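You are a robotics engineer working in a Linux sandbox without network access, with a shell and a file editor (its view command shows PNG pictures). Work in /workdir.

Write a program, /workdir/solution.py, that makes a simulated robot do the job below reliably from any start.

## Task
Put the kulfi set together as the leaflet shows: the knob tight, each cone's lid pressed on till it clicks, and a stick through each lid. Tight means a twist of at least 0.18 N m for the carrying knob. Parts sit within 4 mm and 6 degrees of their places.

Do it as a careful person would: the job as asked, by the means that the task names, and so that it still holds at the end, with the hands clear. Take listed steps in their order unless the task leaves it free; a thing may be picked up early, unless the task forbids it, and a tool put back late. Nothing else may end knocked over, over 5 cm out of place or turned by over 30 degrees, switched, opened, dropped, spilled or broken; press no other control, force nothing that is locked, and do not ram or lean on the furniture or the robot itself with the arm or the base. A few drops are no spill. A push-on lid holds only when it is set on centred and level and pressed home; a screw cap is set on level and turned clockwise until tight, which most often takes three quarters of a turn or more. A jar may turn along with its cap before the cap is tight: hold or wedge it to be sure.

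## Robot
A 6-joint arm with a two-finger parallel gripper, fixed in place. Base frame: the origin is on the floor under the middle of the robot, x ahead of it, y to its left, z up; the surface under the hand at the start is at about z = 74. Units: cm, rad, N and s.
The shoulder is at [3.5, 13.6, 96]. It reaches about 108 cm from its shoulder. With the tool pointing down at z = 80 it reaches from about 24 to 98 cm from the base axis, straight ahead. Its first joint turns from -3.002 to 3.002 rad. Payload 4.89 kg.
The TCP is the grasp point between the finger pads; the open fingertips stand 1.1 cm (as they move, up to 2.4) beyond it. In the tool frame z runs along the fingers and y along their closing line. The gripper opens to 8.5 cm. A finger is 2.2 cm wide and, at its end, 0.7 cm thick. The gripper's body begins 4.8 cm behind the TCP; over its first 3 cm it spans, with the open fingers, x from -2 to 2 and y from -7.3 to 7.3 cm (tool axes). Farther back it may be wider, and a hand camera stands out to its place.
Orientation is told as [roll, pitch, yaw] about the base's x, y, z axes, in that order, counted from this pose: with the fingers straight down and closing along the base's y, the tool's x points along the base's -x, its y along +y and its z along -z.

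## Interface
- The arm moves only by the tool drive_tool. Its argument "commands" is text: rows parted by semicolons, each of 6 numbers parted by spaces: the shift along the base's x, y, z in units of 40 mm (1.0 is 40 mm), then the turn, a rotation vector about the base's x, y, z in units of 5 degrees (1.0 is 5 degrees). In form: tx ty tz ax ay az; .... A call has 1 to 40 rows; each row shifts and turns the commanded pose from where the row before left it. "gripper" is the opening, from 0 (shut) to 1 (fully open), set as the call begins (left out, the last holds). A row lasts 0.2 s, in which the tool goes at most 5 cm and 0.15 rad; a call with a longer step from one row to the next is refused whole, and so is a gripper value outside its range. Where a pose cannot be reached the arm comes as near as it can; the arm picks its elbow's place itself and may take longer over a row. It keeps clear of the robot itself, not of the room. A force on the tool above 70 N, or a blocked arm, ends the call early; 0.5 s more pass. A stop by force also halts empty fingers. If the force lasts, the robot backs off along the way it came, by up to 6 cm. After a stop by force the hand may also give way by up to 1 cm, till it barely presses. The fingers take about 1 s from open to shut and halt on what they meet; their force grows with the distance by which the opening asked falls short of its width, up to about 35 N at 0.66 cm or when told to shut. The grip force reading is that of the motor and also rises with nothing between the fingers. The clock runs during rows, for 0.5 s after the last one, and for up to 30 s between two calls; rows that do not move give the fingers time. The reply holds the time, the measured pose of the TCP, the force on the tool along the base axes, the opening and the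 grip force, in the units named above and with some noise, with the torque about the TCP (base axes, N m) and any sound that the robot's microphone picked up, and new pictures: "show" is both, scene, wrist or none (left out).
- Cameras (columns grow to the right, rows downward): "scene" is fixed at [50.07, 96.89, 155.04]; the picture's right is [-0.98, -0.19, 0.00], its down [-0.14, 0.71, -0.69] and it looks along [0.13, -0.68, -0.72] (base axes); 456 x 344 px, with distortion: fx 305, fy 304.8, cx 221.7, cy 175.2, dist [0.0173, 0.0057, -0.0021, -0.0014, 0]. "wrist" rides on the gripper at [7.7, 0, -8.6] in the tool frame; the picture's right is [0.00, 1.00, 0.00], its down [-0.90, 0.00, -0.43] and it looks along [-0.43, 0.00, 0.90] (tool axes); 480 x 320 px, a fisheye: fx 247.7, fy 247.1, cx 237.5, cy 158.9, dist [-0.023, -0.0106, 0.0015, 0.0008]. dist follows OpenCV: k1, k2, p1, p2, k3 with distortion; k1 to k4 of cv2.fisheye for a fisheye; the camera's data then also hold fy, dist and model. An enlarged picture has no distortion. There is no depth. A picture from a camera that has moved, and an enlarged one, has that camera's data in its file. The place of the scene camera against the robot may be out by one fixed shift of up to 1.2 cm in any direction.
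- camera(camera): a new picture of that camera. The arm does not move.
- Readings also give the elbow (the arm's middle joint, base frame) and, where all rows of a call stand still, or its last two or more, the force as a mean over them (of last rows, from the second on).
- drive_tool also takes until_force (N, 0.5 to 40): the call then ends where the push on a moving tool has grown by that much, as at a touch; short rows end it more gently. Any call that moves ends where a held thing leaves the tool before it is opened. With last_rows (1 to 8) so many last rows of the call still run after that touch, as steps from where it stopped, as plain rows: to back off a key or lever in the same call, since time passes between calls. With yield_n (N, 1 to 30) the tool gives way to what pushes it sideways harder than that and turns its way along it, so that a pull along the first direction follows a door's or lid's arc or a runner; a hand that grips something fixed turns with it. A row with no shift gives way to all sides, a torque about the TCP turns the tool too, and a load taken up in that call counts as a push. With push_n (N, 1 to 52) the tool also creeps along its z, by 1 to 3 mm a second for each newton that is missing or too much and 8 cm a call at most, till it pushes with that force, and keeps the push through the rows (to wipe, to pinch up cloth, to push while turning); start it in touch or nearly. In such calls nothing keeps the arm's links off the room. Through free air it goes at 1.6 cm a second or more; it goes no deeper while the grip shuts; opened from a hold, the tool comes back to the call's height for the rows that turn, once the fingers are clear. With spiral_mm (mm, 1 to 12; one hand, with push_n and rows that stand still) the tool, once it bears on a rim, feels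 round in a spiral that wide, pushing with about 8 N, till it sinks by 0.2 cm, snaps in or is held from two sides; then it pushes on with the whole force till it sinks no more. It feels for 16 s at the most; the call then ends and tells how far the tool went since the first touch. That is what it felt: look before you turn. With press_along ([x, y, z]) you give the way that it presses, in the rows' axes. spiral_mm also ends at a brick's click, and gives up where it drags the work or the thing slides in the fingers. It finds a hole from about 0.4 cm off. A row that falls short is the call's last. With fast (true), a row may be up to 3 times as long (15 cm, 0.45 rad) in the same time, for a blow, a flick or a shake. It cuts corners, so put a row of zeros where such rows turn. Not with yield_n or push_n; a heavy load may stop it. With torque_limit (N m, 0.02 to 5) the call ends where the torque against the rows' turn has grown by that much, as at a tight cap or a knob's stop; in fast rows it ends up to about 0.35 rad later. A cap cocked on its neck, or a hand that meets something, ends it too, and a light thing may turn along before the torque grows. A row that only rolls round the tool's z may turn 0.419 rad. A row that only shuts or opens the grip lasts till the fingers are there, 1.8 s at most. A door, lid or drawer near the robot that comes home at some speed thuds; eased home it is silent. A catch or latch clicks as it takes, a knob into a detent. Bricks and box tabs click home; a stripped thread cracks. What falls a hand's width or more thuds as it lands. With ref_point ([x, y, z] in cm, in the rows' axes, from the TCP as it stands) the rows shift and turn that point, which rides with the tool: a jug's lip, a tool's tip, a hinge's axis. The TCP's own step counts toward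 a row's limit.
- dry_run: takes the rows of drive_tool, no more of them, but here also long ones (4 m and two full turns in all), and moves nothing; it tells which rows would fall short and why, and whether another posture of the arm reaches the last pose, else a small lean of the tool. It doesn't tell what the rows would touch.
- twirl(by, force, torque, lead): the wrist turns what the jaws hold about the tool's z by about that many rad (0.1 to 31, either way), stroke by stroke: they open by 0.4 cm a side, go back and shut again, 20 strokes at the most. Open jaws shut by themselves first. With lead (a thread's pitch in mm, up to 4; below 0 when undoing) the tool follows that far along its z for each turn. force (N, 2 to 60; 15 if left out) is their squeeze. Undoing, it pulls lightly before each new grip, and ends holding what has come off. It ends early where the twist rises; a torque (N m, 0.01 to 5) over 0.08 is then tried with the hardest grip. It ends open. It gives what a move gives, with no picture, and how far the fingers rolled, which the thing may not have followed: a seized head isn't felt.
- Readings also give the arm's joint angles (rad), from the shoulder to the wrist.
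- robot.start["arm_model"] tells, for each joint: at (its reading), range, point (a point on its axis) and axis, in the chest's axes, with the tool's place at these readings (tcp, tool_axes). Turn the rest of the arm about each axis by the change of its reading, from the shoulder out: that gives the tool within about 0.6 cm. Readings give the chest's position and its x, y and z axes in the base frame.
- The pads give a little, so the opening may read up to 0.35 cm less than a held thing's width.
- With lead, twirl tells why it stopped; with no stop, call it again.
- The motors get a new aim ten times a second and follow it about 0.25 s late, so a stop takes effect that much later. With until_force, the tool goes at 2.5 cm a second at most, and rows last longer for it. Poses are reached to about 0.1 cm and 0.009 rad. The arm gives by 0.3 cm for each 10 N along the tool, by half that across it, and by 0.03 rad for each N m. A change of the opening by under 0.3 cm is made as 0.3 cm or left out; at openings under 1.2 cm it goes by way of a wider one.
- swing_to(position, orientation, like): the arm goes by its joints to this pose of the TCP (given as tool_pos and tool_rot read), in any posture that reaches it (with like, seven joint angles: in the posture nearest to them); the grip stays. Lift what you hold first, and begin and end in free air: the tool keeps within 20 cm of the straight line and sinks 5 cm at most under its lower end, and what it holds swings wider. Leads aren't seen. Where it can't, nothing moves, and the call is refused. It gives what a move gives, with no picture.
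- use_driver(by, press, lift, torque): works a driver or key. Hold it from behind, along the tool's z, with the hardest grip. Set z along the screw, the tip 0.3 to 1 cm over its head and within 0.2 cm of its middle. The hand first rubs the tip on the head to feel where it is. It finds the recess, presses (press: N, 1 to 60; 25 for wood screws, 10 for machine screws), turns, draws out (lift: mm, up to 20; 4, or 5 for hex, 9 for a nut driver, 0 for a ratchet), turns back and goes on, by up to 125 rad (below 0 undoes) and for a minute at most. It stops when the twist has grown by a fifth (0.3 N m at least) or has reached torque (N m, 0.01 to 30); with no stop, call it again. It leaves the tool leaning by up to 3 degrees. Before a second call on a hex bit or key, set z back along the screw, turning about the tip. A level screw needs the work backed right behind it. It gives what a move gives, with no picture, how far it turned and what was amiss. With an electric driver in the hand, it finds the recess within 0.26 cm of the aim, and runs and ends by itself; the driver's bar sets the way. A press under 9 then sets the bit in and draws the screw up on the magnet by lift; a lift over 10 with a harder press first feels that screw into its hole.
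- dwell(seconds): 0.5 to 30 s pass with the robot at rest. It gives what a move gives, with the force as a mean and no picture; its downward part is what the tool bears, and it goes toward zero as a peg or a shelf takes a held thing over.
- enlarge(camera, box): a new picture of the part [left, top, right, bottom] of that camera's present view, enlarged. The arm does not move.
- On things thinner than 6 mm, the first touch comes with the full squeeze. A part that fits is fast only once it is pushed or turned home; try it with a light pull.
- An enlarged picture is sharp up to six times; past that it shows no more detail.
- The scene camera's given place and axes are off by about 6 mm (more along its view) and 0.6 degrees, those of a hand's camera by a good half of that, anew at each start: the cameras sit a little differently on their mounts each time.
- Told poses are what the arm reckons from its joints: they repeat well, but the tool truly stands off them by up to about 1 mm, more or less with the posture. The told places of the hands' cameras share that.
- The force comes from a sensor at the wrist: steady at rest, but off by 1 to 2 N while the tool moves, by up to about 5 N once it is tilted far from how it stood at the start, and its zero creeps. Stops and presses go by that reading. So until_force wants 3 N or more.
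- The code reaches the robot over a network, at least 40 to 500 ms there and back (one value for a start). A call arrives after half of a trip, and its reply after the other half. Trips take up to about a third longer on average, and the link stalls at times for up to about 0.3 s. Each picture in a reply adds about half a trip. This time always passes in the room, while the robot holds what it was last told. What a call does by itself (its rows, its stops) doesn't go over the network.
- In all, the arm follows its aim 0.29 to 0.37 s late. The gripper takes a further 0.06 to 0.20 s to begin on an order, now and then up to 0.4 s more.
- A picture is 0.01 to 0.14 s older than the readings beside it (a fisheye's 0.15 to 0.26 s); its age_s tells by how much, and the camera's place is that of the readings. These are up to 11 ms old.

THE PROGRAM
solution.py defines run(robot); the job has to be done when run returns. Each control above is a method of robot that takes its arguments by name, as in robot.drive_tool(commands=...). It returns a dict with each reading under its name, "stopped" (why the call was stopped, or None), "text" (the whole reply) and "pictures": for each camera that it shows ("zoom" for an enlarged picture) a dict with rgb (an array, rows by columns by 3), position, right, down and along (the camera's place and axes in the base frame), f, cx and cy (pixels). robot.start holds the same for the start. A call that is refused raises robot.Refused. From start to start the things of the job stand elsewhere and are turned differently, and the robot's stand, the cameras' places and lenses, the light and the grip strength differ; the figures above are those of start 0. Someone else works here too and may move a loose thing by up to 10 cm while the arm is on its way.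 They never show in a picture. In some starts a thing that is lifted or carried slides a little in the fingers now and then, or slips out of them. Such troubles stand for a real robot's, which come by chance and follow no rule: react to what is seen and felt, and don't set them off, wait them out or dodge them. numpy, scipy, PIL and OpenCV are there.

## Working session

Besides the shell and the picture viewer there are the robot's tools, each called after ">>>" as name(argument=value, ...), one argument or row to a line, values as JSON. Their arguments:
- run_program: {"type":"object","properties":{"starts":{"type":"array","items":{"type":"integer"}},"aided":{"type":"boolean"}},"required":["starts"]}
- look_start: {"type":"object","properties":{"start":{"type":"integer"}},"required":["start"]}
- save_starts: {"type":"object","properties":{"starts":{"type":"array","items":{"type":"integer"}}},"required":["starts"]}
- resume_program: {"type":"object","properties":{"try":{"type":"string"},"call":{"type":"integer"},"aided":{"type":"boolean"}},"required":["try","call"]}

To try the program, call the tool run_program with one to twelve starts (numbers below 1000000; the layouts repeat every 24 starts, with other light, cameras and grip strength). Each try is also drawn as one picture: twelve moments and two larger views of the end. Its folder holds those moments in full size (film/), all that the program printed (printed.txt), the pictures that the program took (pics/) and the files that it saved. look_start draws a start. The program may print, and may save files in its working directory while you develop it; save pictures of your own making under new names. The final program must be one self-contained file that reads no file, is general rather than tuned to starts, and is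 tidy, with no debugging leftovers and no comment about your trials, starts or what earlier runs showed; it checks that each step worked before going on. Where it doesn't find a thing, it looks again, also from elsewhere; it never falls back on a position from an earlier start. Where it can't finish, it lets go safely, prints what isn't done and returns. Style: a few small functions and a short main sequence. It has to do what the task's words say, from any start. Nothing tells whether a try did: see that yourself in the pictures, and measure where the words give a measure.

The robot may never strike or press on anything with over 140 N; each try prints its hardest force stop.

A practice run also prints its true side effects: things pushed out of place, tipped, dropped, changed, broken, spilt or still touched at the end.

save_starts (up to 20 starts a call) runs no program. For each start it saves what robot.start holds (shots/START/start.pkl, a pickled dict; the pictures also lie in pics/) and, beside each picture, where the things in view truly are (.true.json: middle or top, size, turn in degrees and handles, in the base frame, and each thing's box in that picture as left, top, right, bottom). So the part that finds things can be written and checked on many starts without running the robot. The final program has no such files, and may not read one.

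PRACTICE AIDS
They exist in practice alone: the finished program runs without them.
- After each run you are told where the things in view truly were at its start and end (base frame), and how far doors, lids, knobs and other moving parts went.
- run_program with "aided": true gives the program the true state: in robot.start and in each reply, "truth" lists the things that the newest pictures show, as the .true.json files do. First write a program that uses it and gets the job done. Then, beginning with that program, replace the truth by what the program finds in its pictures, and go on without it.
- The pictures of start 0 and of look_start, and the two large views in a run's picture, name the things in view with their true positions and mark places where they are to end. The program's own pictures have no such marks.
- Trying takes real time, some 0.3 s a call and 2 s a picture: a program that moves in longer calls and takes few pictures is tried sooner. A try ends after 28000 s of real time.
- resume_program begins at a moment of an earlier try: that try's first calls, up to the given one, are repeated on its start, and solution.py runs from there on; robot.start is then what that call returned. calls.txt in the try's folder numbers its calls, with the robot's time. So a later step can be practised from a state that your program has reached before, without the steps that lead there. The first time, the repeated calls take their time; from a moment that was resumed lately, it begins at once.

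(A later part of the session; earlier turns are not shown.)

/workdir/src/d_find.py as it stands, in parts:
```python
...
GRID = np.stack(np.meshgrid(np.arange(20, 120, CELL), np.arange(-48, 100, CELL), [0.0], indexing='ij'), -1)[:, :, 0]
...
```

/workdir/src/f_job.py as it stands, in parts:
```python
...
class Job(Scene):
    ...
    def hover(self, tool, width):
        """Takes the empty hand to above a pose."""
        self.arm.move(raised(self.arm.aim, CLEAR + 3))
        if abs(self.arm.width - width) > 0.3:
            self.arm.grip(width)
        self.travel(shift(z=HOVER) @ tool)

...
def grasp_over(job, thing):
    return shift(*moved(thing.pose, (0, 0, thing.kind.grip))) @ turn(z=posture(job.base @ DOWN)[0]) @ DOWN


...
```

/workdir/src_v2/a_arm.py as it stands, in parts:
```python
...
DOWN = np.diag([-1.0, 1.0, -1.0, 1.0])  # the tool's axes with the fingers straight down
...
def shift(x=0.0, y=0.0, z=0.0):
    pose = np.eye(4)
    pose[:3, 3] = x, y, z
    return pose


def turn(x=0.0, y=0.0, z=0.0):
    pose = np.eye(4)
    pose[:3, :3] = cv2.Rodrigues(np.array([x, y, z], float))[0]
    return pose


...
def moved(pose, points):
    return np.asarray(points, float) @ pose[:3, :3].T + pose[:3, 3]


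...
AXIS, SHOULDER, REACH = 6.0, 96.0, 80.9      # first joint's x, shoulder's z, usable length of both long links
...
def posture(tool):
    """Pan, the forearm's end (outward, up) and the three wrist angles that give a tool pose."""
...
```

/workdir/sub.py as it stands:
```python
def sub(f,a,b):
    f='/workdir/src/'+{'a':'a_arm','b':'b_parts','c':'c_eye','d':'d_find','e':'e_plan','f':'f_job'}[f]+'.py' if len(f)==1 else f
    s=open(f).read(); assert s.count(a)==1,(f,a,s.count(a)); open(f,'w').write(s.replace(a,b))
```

>>> resume_program(
  try="031_start83",
  call=63,
)

```text
start 83: the program ran to its end; ended at 1319 s after 387 calls; force stops 0; side effects: none; picture: runs/033_start83/film.png
truly, at the start (base frame, cm): carrier base middle [60.9, 17.9, 79.1], turned 40.0 degrees; cone rack middle [56.9, 44.2, 77.9], turned -22.0 degrees; kulfi cone middle [63.1, -24.1, 78.1], turned -25.0 degrees; bamboo stick middle [80.9, 41.7, 81.5], turned -79.0 degrees; kulfi cone middle [86.2, -0.7, 78.1], turned 81.0 degrees; bamboo stick middle [81.6, 37.8, 81.5], turned -79.0 degrees; kulfi cone middle [57.7, -5.7, 78.1], turned 12.0 degrees; bamboo stick middle [82.4, 33.9, 81.5], turned -79.0 degrees; kulfi cone middle [80.1, 14.7, 78.1], turned -80.0 degrees; bamboo stick middle [84.5, 42.8, 81.5], turned -79.0 degrees; kulfi cone middle [70.7, 0.1, 78.1], turned 16.0 degrees; bamboo stick middle [85.3, 38.5, 81.5], turned -79.0 degrees; kulfi cone middle [74.8, -28.1, 78.1], turned -68.0 degrees; bamboo stick middle [86.0, 35.0, 81.5], turned -79.0 degrees; carrying knob middle [87.2, 51.6, 75.5], turned -127.0 degrees; cone lid middle [74.5, -14.7, 75.0], turned 85.0 degrees
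truly, at the end (base frame, cm): carrier base middle [60.9, 17.9, 79.1], turned 40.0 degrees; cone rack middle [60.9, 17.9, 78.9], turned 41.0 degrees; kulfi cone middle [63.1, -24.1, 78.1], turned -25.0 degrees; bamboo stick middle [80.9, 41.7, 81.5], turned -79.0 degrees; kulfi cone middle [86.2, -0.7, 78.1], turned 81.0 degrees; bamboo stick middle [81.6, 37.8, 81.5], turned -79.0 degrees; kulfi cone middle [57.7, -5.7, 78.1], turned 12.0 degrees; bamboo stick middle [82.4, 33.9, 81.5], turned -79.0 degrees; kulfi cone middle [80.1, 14.7, 78.1], turned -80.0 degrees; bamboo stick middle [84.5, 42.8, 81.5], turned -79.0 degrees; kulfi cone middle [70.7, 0.1, 78.1], turned 16.0 degrees; bamboo stick middle [85.3, 38.5, 81.5], turned -79.0 degrees; kulfi cone middle [74.8, -28.1, 78.1], turned -68.0 degrees; bamboo stick middle [86.0, 35.0, 81.5], turned -79.0 degrees; carrying knob middle [60.9, 17.9, 84.4], turned 128.0 degrees; cone lid middle [74.5, -14.7, 75.0], turned 85.0 degrees
knob: it is not in the fingers
knob: stopped in row 5: the held thing left the tool; the co
```

>>> resume_program(
  try="031_start79",
  call=382,
)

```text
start 79: the program ran to its end; ended at 1620 s after 306 calls; force stops 0; side effects: none; picture: runs/034_start79/film.png
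truly, at the start (base frame, cm): carrier base middle [62.3, 24.3, 79.1], turned 9.0 degrees; cone rack middle [56.5, 47.4, 77.9], turned -92.0 degrees; kulfi cone middle [69.0, -20.4, 78.1], turned 124.0 degrees; bamboo stick middle [80.6, 51.6, 81.5], turned -77.0 degrees; kulfi cone middle [79.5, 21.3, 78.1], turned -11.0 degrees; bamboo stick middle [81.5, 47.7, 81.5], turned -77.0 degrees; kulfi cone middle [40.2, 4.1, 78.1], turned -145.0 degrees; bamboo stick middle [82.4, 43.8, 81.5], turned -77.0 degrees; kulfi cone middle [68.9, -0.6, 78.1], turned 97.0 degrees; bamboo stick middle [84.2, 52.9, 81.5], turned -77.0 degrees; kulfi cone middle [57.5, -8.8, 78.1], turned 123.0 degrees; bamboo stick middle [85.2, 48.6, 81.5], turned -77.0 degrees; kulfi cone middle [85.0, -13.9, 78.1], turned 29.0 degrees; bamboo stick middle [86.0, 45.1, 81.5], turned -77.0 degrees; carrying knob middle [70.1, 50.2, 75.5], turned 70.0 degrees; cone lid middle [52.4, 7.7, 75.0], turned 33.0 degrees
truly, at the end (base frame, cm): carrier base middle [62.3, 24.3, 79.1], turned 9.0 degrees; cone rack middle [62.3, 24.3, 78.9], turned -171.0 degrees; kulfi cone middle [69.1, 20.9, 79.1], turned 163.0 degrees; bamboo stick middle [56.9, 19.0, 82.4], turned -102.0 degrees; kulfi cone middle [55.5, 27.5, 79.1], turned -15.0 degrees; bamboo stick middle [61.6, 28.7, 82.4], turned -28.0 degrees; kulfi cone middle [63.0, 19.9, 79.1], turned 167.0 degrees; bamboo stick middle [62.9, 19.9, 82.4], turned -174.0 degrees; kulfi cone middle [56.9, 18.9, 79.1], turned 121.0 degrees; bamboo stick middle [67.7, 29.6, 82.4], turned -101.0 degrees; kulfi cone middle [61.6, 28.6, 79.1], turned -119.0 degrees; bamboo stick middle [55.4, 27.5, 82.4], turned 32.0 degrees; kulfi cone middle [67.8, 29.6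, 79.1], turned 53.0 degrees; bamboo stick middle [69.1, 20.9, 82.4], turned -127.0 degrees; carrying knob middle [62.3, 24.3, 84.4], turned 35.0 degrees; cone lid middle [61.6, 28.6, 83.4], turned 119.0 degrees
stick: stopped in row 22: the held thing left the tool; the 
stick: stopped in row 5: the held thing left the tool; the c
The kulfi set is put together.
```

```bash
cd /workdir && ls runs | tail -5 && python3 ev.py 033; python3 ev.py 034
```

```text
031_start87
031_start89
032_start85
033_start83
034_start79
== 033_start83
  [104 t253] HUNT 0 knob 94.0,2.9,75.5 q=0.89 94.3,1.5,75.5 axis -0.41,0.91,0.00
  [104 t253] SURVEY llllllbsssssscccccck k*(94,2)
  [111 t278] PRINT drag knob 94.3,1.5,75.5 True 93.5,-1.7,86.2
  [149 t376] HUNT 1 knob 93.7,1.5,75.5 q=0.89 94.4,0.1,75.1 axis -0.50,0.77,0.40
  [149 t376] SURVEY llllllbsssssscccccck k*(94,0)
  [149 t376] pick WHOLE[KNOB] 94.4,0.1,75.1 tilt 22 spin 2.4 room 1.0
  [160 t406] #2 inspect knob q=0.79 62.68,45.89,80.09 d 0.41,-0.10,0.02 -0,0,4
  [204 t519] HUNT 2 knob 63.8,48.4,75.5 q=0.86 63.1,46.8,75.5 axis 0.67,0.74,0.00
  [204 t519] SURVEY llllllbsssssscccccck k*(63,47)
  [204 t519] pick WHOLE[KNOB] 63.1,46.8,75.5 tilt 2 spin 0.3 room 4.5
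  [259 t659] HUNT 3 knob 55.3,40.7,75.5 q=0.86 53.7,39.8,75.5 axis 0.72,0.69,0.00
  [259 t659] SURVEY llllllbsssssscccccck k*(54,40)
  [259 t659] pick WHOLE[KNOB] 53.7,39.8,75.5 tilt 50 spin 0.1 room 2.6
  [270 t691] #8 inspect knob q=0.36 69.85,50.84,78.44 d -1.32,0.00,1.10 -0,-0,-0
  [273 t699] lowered table -0.31 off -0.03,0.07
  [275 t703] PRINT knob: it is not in the fingers
  [308 t784] SURVEY llllllbsssssscccccck
  [317 t806] STOP 66.79,49.11,81.29 -0,-1,0 0.0  LEFT
  [358 t915] HUNT 4 knob 66.3,53.6,75.5 q=0.82 64.7,52.7,75.5 axis 0.67,0.74,0.00
  [358 t915] SURVEY llllllbsssssscccccck k*(65,53)
  [358 t915] pick WHOLE[KNOB] 64.7,52.7,75.5 tilt 2 spin 0.3 room 4.5
  [413 t1056] HUNT 5 knob 58.6,42.9,75.5 q=0.85 56.8,41.9,75.5 axis 0.73,0.68,0.00
  [413 t1056] SURVEY llllllbsssssscccccck k*(57,42)
  [413 t1056] pick WHOLE[KNOB] 56.8,41.9,75.5 tilt 50 spin 0.1 room 2.6
  [425 t1098] #16 inspect knob q=0.59 41.90,-36.24,78.47 d -0.79,-0.20,0.67 -0,-0,-0
  [434 t1118] #17 measure knob q=1.00 41.25,-34.32,74.00 d 0.93,0.14,-0.00 -0,-0,-1
== 034_start79
  [424 t1002] HUNT 0 stick 81.5,47.8,81.5 q=0.91 81.3,48.1,74.5 axis -0.06,-0.04,1.00
  [424 t1002] SURVEY bsssss
  [431 t1018] #1 measure stick q=1.00 81.45,48.10,74.52 d 1.09,0.13,0.04 1,-5,0
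  [506 t1185] STOP 75.90,12.77,105.07 0,0,-0 0.0 thud, thud LEFT
  [570 t1338] HUNT 3 stick 69.2,10.8,74.3 q=0.97 64.6,7.1,74.2 axis 0.78,0.62,0.00
  [570 t1338] SURVEY bss s*(65,7)
  [570 t1338] pick WHOLE[STICK] 64.6,7.1,74.2 tilt 6 spin 0.7 room 1.6
  [580 t1358] STOP 69.99,11.48,93.90 -1,-0,0 0.0 thud LEFT
  [636 t1489] HUNT 5 stick 68.0,12.4,74.3 q=0.98 75.8,16.6,74.2 axis -0.88,-0.48,0.00
  [636 t1489] SURVEY bss s*(76,17)
  [636 t1489] pick STICK 75.8,16.6,74.2 tilt 42 spin -2.5 room 1.6
  OK t1618]
```

```bash
cd /workdir && python3 ev.py 033 83 100 460
```

```text
[104 t253] HUNT 0 knob 94.0,2.9,75.5 q=0.89 94.3,1.5,75.5 axis -0.41,0.91,0.00
[104 t253] SURVEY l(44,-2) l(52,-23) l(66,-11) l(87,-10) l(74,-15) l(79,4) b(84,38) s(86,35) s(85,38) s(82,33) s(82,38) s(81,42) s(84,43) c(58,-6) c(80,14) c(70,-0) c(86,-1) c(74,-28) c(63,-24) k*(94,2)
[109 t269] touch 93.47,3.20,79.42 -0,-1,2 0.0
[111 t278] PRINT drag knob 94.3,1.5,75.5 True 93.5,-1.7,86.2
[149 t376] HUNT 1 knob 93.7,1.5,75.5 q=0.89 94.4,0.1,75.1 axis -0.50,0.77,0.40
[149 t376] SURVEY l(44,-2) l(52,-23) l(66,-11) l(87,-10) l(74,-15) l(79,4) b(84,38) s(86,35) s(85,38) s(82,34) s(82,37) s(81,42) s(85,43) c(58,-6) c(80,14) c(70,-0) c(86,-1) c(75,-28) c(63,-24) k*(94,0)
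[149 t376] pick WHOLE[KNOB] 94.4,0.1,75.1 tilt 22 spin 2.4 room 1.0
[153 t387] #0 measure knob q=0.71 94.37,0.08,75.13 d 0.06,0.02,-0.03 -0,-0,-0
[156 t393] #1 measure knob q=0.55 94.14,0.51,75.13 d -0.45,0.00,0.18 -0,-0,-1
[158 t398] width 3.03
[160 t406] #2 inspect knob q=0.79 62.68,45.89,80.09 d 0.41,-0.10,0.02 -0,0,4
[163 t410] touch 64.12,47.52,77.08 0,0,2 3.03
[163 t413] lowered table 0.06 off -0.02,0.02
[204 t519] HUNT 2 knob 63.8,48.4,75.5 q=0.86 63.1,46.8,75.5 axis 0.67,0.74,0.00
[204 t519] SURVEY l(44,-2) l(52,-23) l(66,-11) l(87,-10) l(74,-15) l(79,4) b(84,38) s(85,38) s(86,35) s(82,34) s(82,38) s(81,41) s(84,43) c(80,14) c(86,-1) c(58,-6) c(70,-0) c(74,-28) c(63,-24) k*(63,47)
[204 t519] pick WHOLE[KNOB] 63.1,46.8,75.5 tilt 2 spin 0.3 room 4.5
[208 t531] #3 measure knob q=0.83 63.16,46.78,75.54 d -0.03,-0.01,-0.00 0,0,-2
[211 t537] #4 measure knob q=0.98 63.13,46.81,75.54 d -0.00,-0.00,-0.00 -0,0,1
[213 t542] width 2.99
[215 t546] #5 inspect knob q=0.97 53.78,39.61,80.05 d 0.04,-0.04,0.00 0,0,-1
[218 t550] touch 55.07,41.10,76.79 -0,-1,1 2.99
[218 t553] lowered table 0.02 off -0.01,-0.02
[259 t659] HUNT 3 knob 55.3,40.7,75.5 q=0.86 53.7,39.8,75.5 axis 0.72,0.69,0.00
[259 t659] SURVEY l(44,-2) l(52,-23) l(66,-11) l(87,-10) l(74,-15) l(79,4) b(84,38) s(82,34) s(86,35) s(85,38) s(82,38) s(81,42) s(84,42) c(70,-0) c(80,14) c(58,-6) c(86,-1) c(75,-28) c(63,-24) k*(54,40)
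[259 t659] pick WHOLE[KNOB] 53.7,39.8,75.5 tilt 50 spin 0.1 room 2.6
[263 t673] #6 measure knob q=0.50 53.40,39.51,75.54 d 0.24,0.01,0.28 1,-0,-1
[266 t679] #7 measure knob q=0.52 53.34,39.46,75.54 d 0.05,0.00,0.06 -0,0,0
[268 t683] width 2.99
[270 t691] #8 inspect knob q=0.36 69.85,50.84,78.44 d -1.32,0.00,1.10 -0,-0,-0
[273 t695] touch 65.94,48.72,76.53 1,1,1 2.99
[273 t699] lowered table -0.31 off -0.03,0.07
[275 t703] PRINT knob: it is not in the fingers
[308 t784] SURVEY l(44,-2) l(52,-23) l(66,-11) l(87,-11) l(74,-15) l(79,4) b(84,38) s(85,38) s(82,34) s(86,35) s(82,38) s(81,42) s(84,42) c(80,14) c(86,-1) c(70,-0) c(58,-6) c(75,-28) c(63,-24) k(67,49)
[308 t784] pick KNOB 67.3,49.0,74.0 tilt 0 spin 0.0 room 5.1
[312 t798] #9 measure knob q=0.91 66.83,49.11,74.00 d 0.38,0.29,-0.00 -0,0,1
[315 t804] #10 measure knob q=0.90 66.82,49.08,74.00 d 0.03,-0.02,0.00 0,-0,-1
[317 t806] STOP 66.79,49.11,81.29 -0,-1,0 0.0  row 5: the held thing left the tool; the commanded pos
[317 t808] PRINT knob: stopped in row 5: the held thing left the tool; the commanded pose is now the measured one
[358 t915] HUNT 4 knob 66.3,53.6,75.5 q=0.82 64.7,52.7,75.5 axis 0.67,0.74,0.00
[358 t915] SURVEY l(44,-2) l(52,-23) l(66,-11) l(87,-10) l(74,-15) l(79,4) b(84,38) s(86,35) s(85,38) s(83,34) s(82,38) s(81,42) s(84,42) c(58,-6) c(80,14) c(86,-1) c(70,-0) c(75,-28) c(63,-24) k*(65,53)
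[358 t915] pick WHOLE[KNOB] 64.7,52.7,75.5 tilt 2 spin 0.3 room 4.5
[362 t926] #11 measure knob q=0.95 64.72,52.69,75.54 d -0.01,0.05,-0.00 0,0,-2
[365 t932] #12 measure knob q=0.98 64.75,52.65,75.54 d 0.01,-0.05,0.00 0,-0,-0
[367 t937] width 3.03
[369 t942] #13 inspect knob q=1.00 56.95,41.66,80.06 d 0.01,0.00,0.00 0,-0,-1
[372 t945] touch 58.34,43.23,76.75 -0,-0,1 3.03
[372 t949] lowered table -0.01 off 0.04,0.07
[413 t1056] HUNT 5 knob 58.6,42.9,75.5 q=0.85 56.8,41.9,75.5 axis 0.73,0.68,0.00
[413 t1056] SURVEY l(44,-2) l(52,-23) l(66,-11) l(87,-10) l(74,-15) l(79,4) b(84,38) s(86,34) s(82,34) s(85,38) s(81,42) s(81,38) s(85,43) c(58,-6) c(80,15) c(86,-1) c(70,-0) c(75,-28) c(63,-24) k*(57,42)
[413 t1056] pick WHOLE[KNOB] 56.8,41.9,75.5 tilt 50 spin 0.1 room 2.6
[417 t1069] #14 measure knob q=0.50 56.58,41.60,75.54 d 0.26,0.01,0.31 1,0,-1
[420 t1075] #15 measure knob q=0.53 56.56,41.64,75.54 d -0.01,0.02,-0.01 -0,-0,0
[422 t1080] width 2.99
[425 t1098] #16 inspect knob q=0.59 41.90,-36.24,78.47 d -0.79,-0.20,0.67 -0,-0,-0
[428 t1102] touch 40.74,-33.38,76.53 -0,-1,1 2.99
[428 t1105] lowered table -0.22 off 0.05,-0.03
[430 t1110] pick KNOB 41.6,-35.2,74.0 tilt 0 spin 0.0 room 5.1
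[434 t1118] #17 measure knob q=1.00 41.25,-34.32,74.00 d 0.93,0.14,-0.00 -0,-0,-1
[437 t1124] #18 measure knob q=0.98 41.27,-34.28,74.00 d 0.03,0.04,-0.00 0,-0,-2
[439 t1129] width 2.99
[441 t1138] #19 inspect knob q=1.00 60.79,17.65,88.84 d 0.05,-0.12,-0.00 -0,0,-0
[442 t1138] #20 sight rack q=0.80 60.87,17.79,75.00 d -0.00,0.01,0.00 -0,0,-0
[445 t1142] touch 60.94,17.90,86.95 -0,0,2 2.99
[445 t1145] lowered knob 0.73 off -0.06,0.02
[446 t1145] twirl 60.88,17.89,86.66 0.14,-0.01,-0.01 strokes: 7
[447 t1212] twirl 60.73,17.89,86.37 0.11,0.03,-0.01 strokes: 6
[448 t1280] twirl 60.86,17.87,86.35 0.08,-0.05,-0.01 stopped: the twist at the wrist rose to the torque asked for
[450 t1318] #21 confirm knob q=0.83 60.82,17.86,82.90 d 0.06,0.06,0.00 0,0,-0
[450 t1318] FITTED 2
[450 t1318] real 877
```

View /workdir/runs/034_start79/film.png

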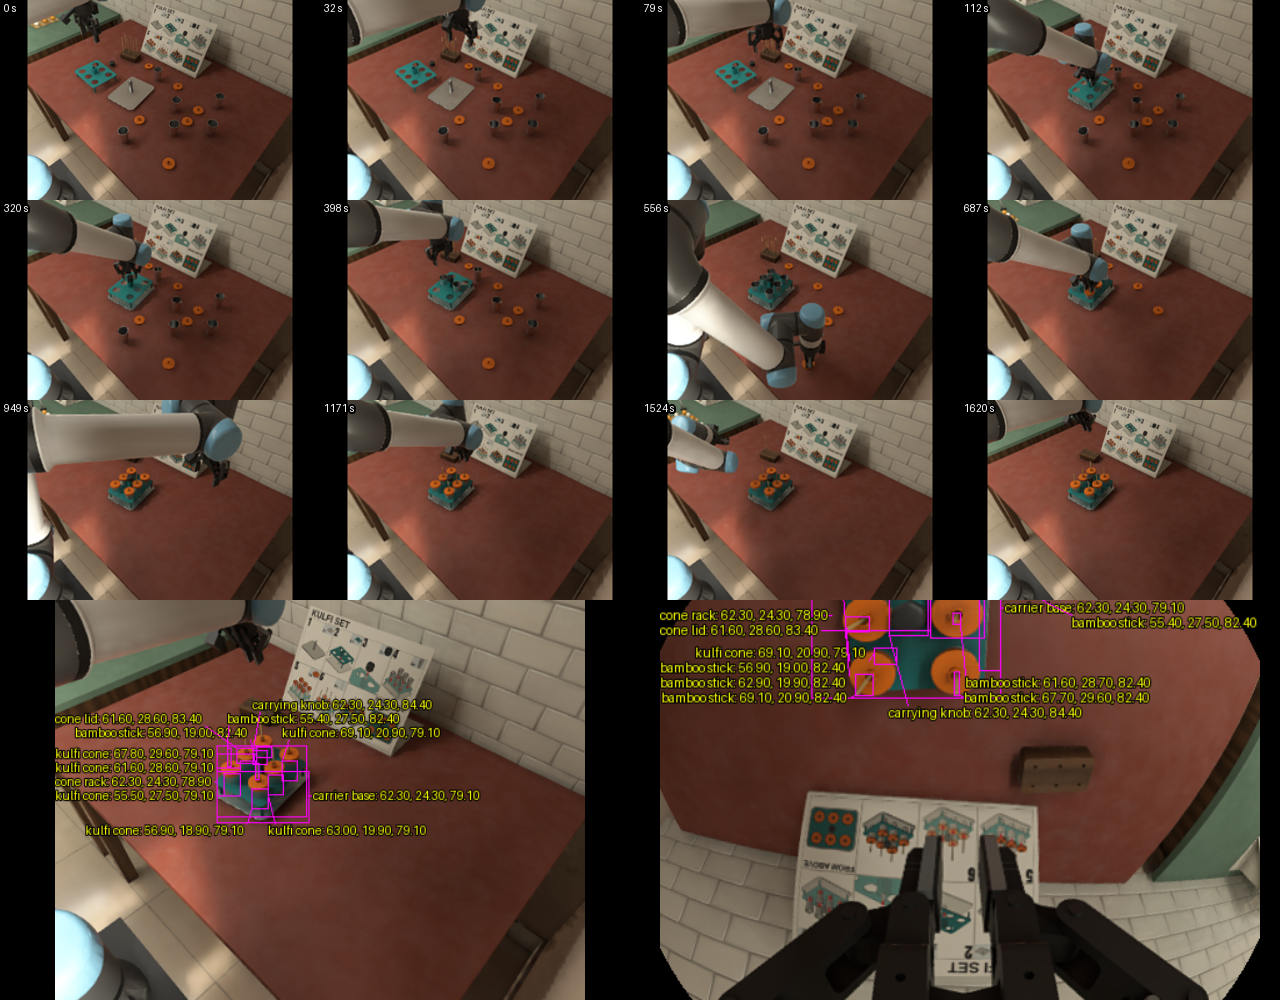

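```bash
cd /workdir && python3 - <<'E'
from sub import sub
sub('d','''        room *= abs(np.hypot(GRID[..., 0] - AXIS, GRID[..., 1]) - 58) < 22
        merit = np.minimum(room, 13) - 0.04 * norm(GRID - near[:3, 3] * (1, 1, 0), axis=-1)
''','''        out = np.hypot(GRID[..., 0] - AXIS, GRID[..., 1])
        merit = np.minimum(room, 13) * (abs(out - 58) < 22) - 0.2 * np.maximum(out - 60, 0)
        merit -= 0.04 * norm(GRID - near[:3, 3] * (1, 1, 0), axis=-1)
''')
sub('f','''        job.hover(grasp_over(job, thing), kind.opening)
''','''        job.hover(shift(*moved(thing.pose, (0, 0, kind.grip))) @ turn(z=posture(job.base @ DOWN)[0]) @ DOWN, kind.opening)
''')
sub('f','''def grasp_over(job, thing):
    return shift(*moved(thing.pose, (0, 0, thing.kind.grip))) @ turn(z=posture(job.base @ DOWN)[0]) @ DOWN


''','')
sub('f','for attempt in range(8):','for attempt in range(10):')
E
awk 'length>120 {print FILENAME": "FNR": "length}' src/*.py; python3 mk.py; cp -r src src_v3
```

```text
src/b_parts.py: 77: 129
src/c_eye.py: 78: 124
src/c_eye.py: 87: 122
src/c_eye.py: 99: 126
src/d_find.py: 63: 121
src/d_find.py: 90: 121
src/d_find.py: 133: 121
src/d_find.py: 137: 123
src/d_find.py: 145: 139
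src/d_find.py: 148: 121
src/e_plan.py: 13: 128
src/e_plan.py: 59: 128
src/e_plan.py: 72: 123
src/e_plan.py: 83: 122
src/e_plan.py: 88: 129
src/f_job.py: 33: 125
src/f_job.py: 48: 131
src/f_job.py: 50: 126
src/f_job.py: 76: 122
src/f_job.py: 100: 122
src/f_job.py: 117: 123
src/f_job.py: 120: 123
src/f_job.py: 167: 124
src/f_job.py: 199: 131
src/f_job.py: 300: 121
src/f_job.py: 346: 125
src/f_job.py: 414: 121
src/f_job.py: 432: 122
```

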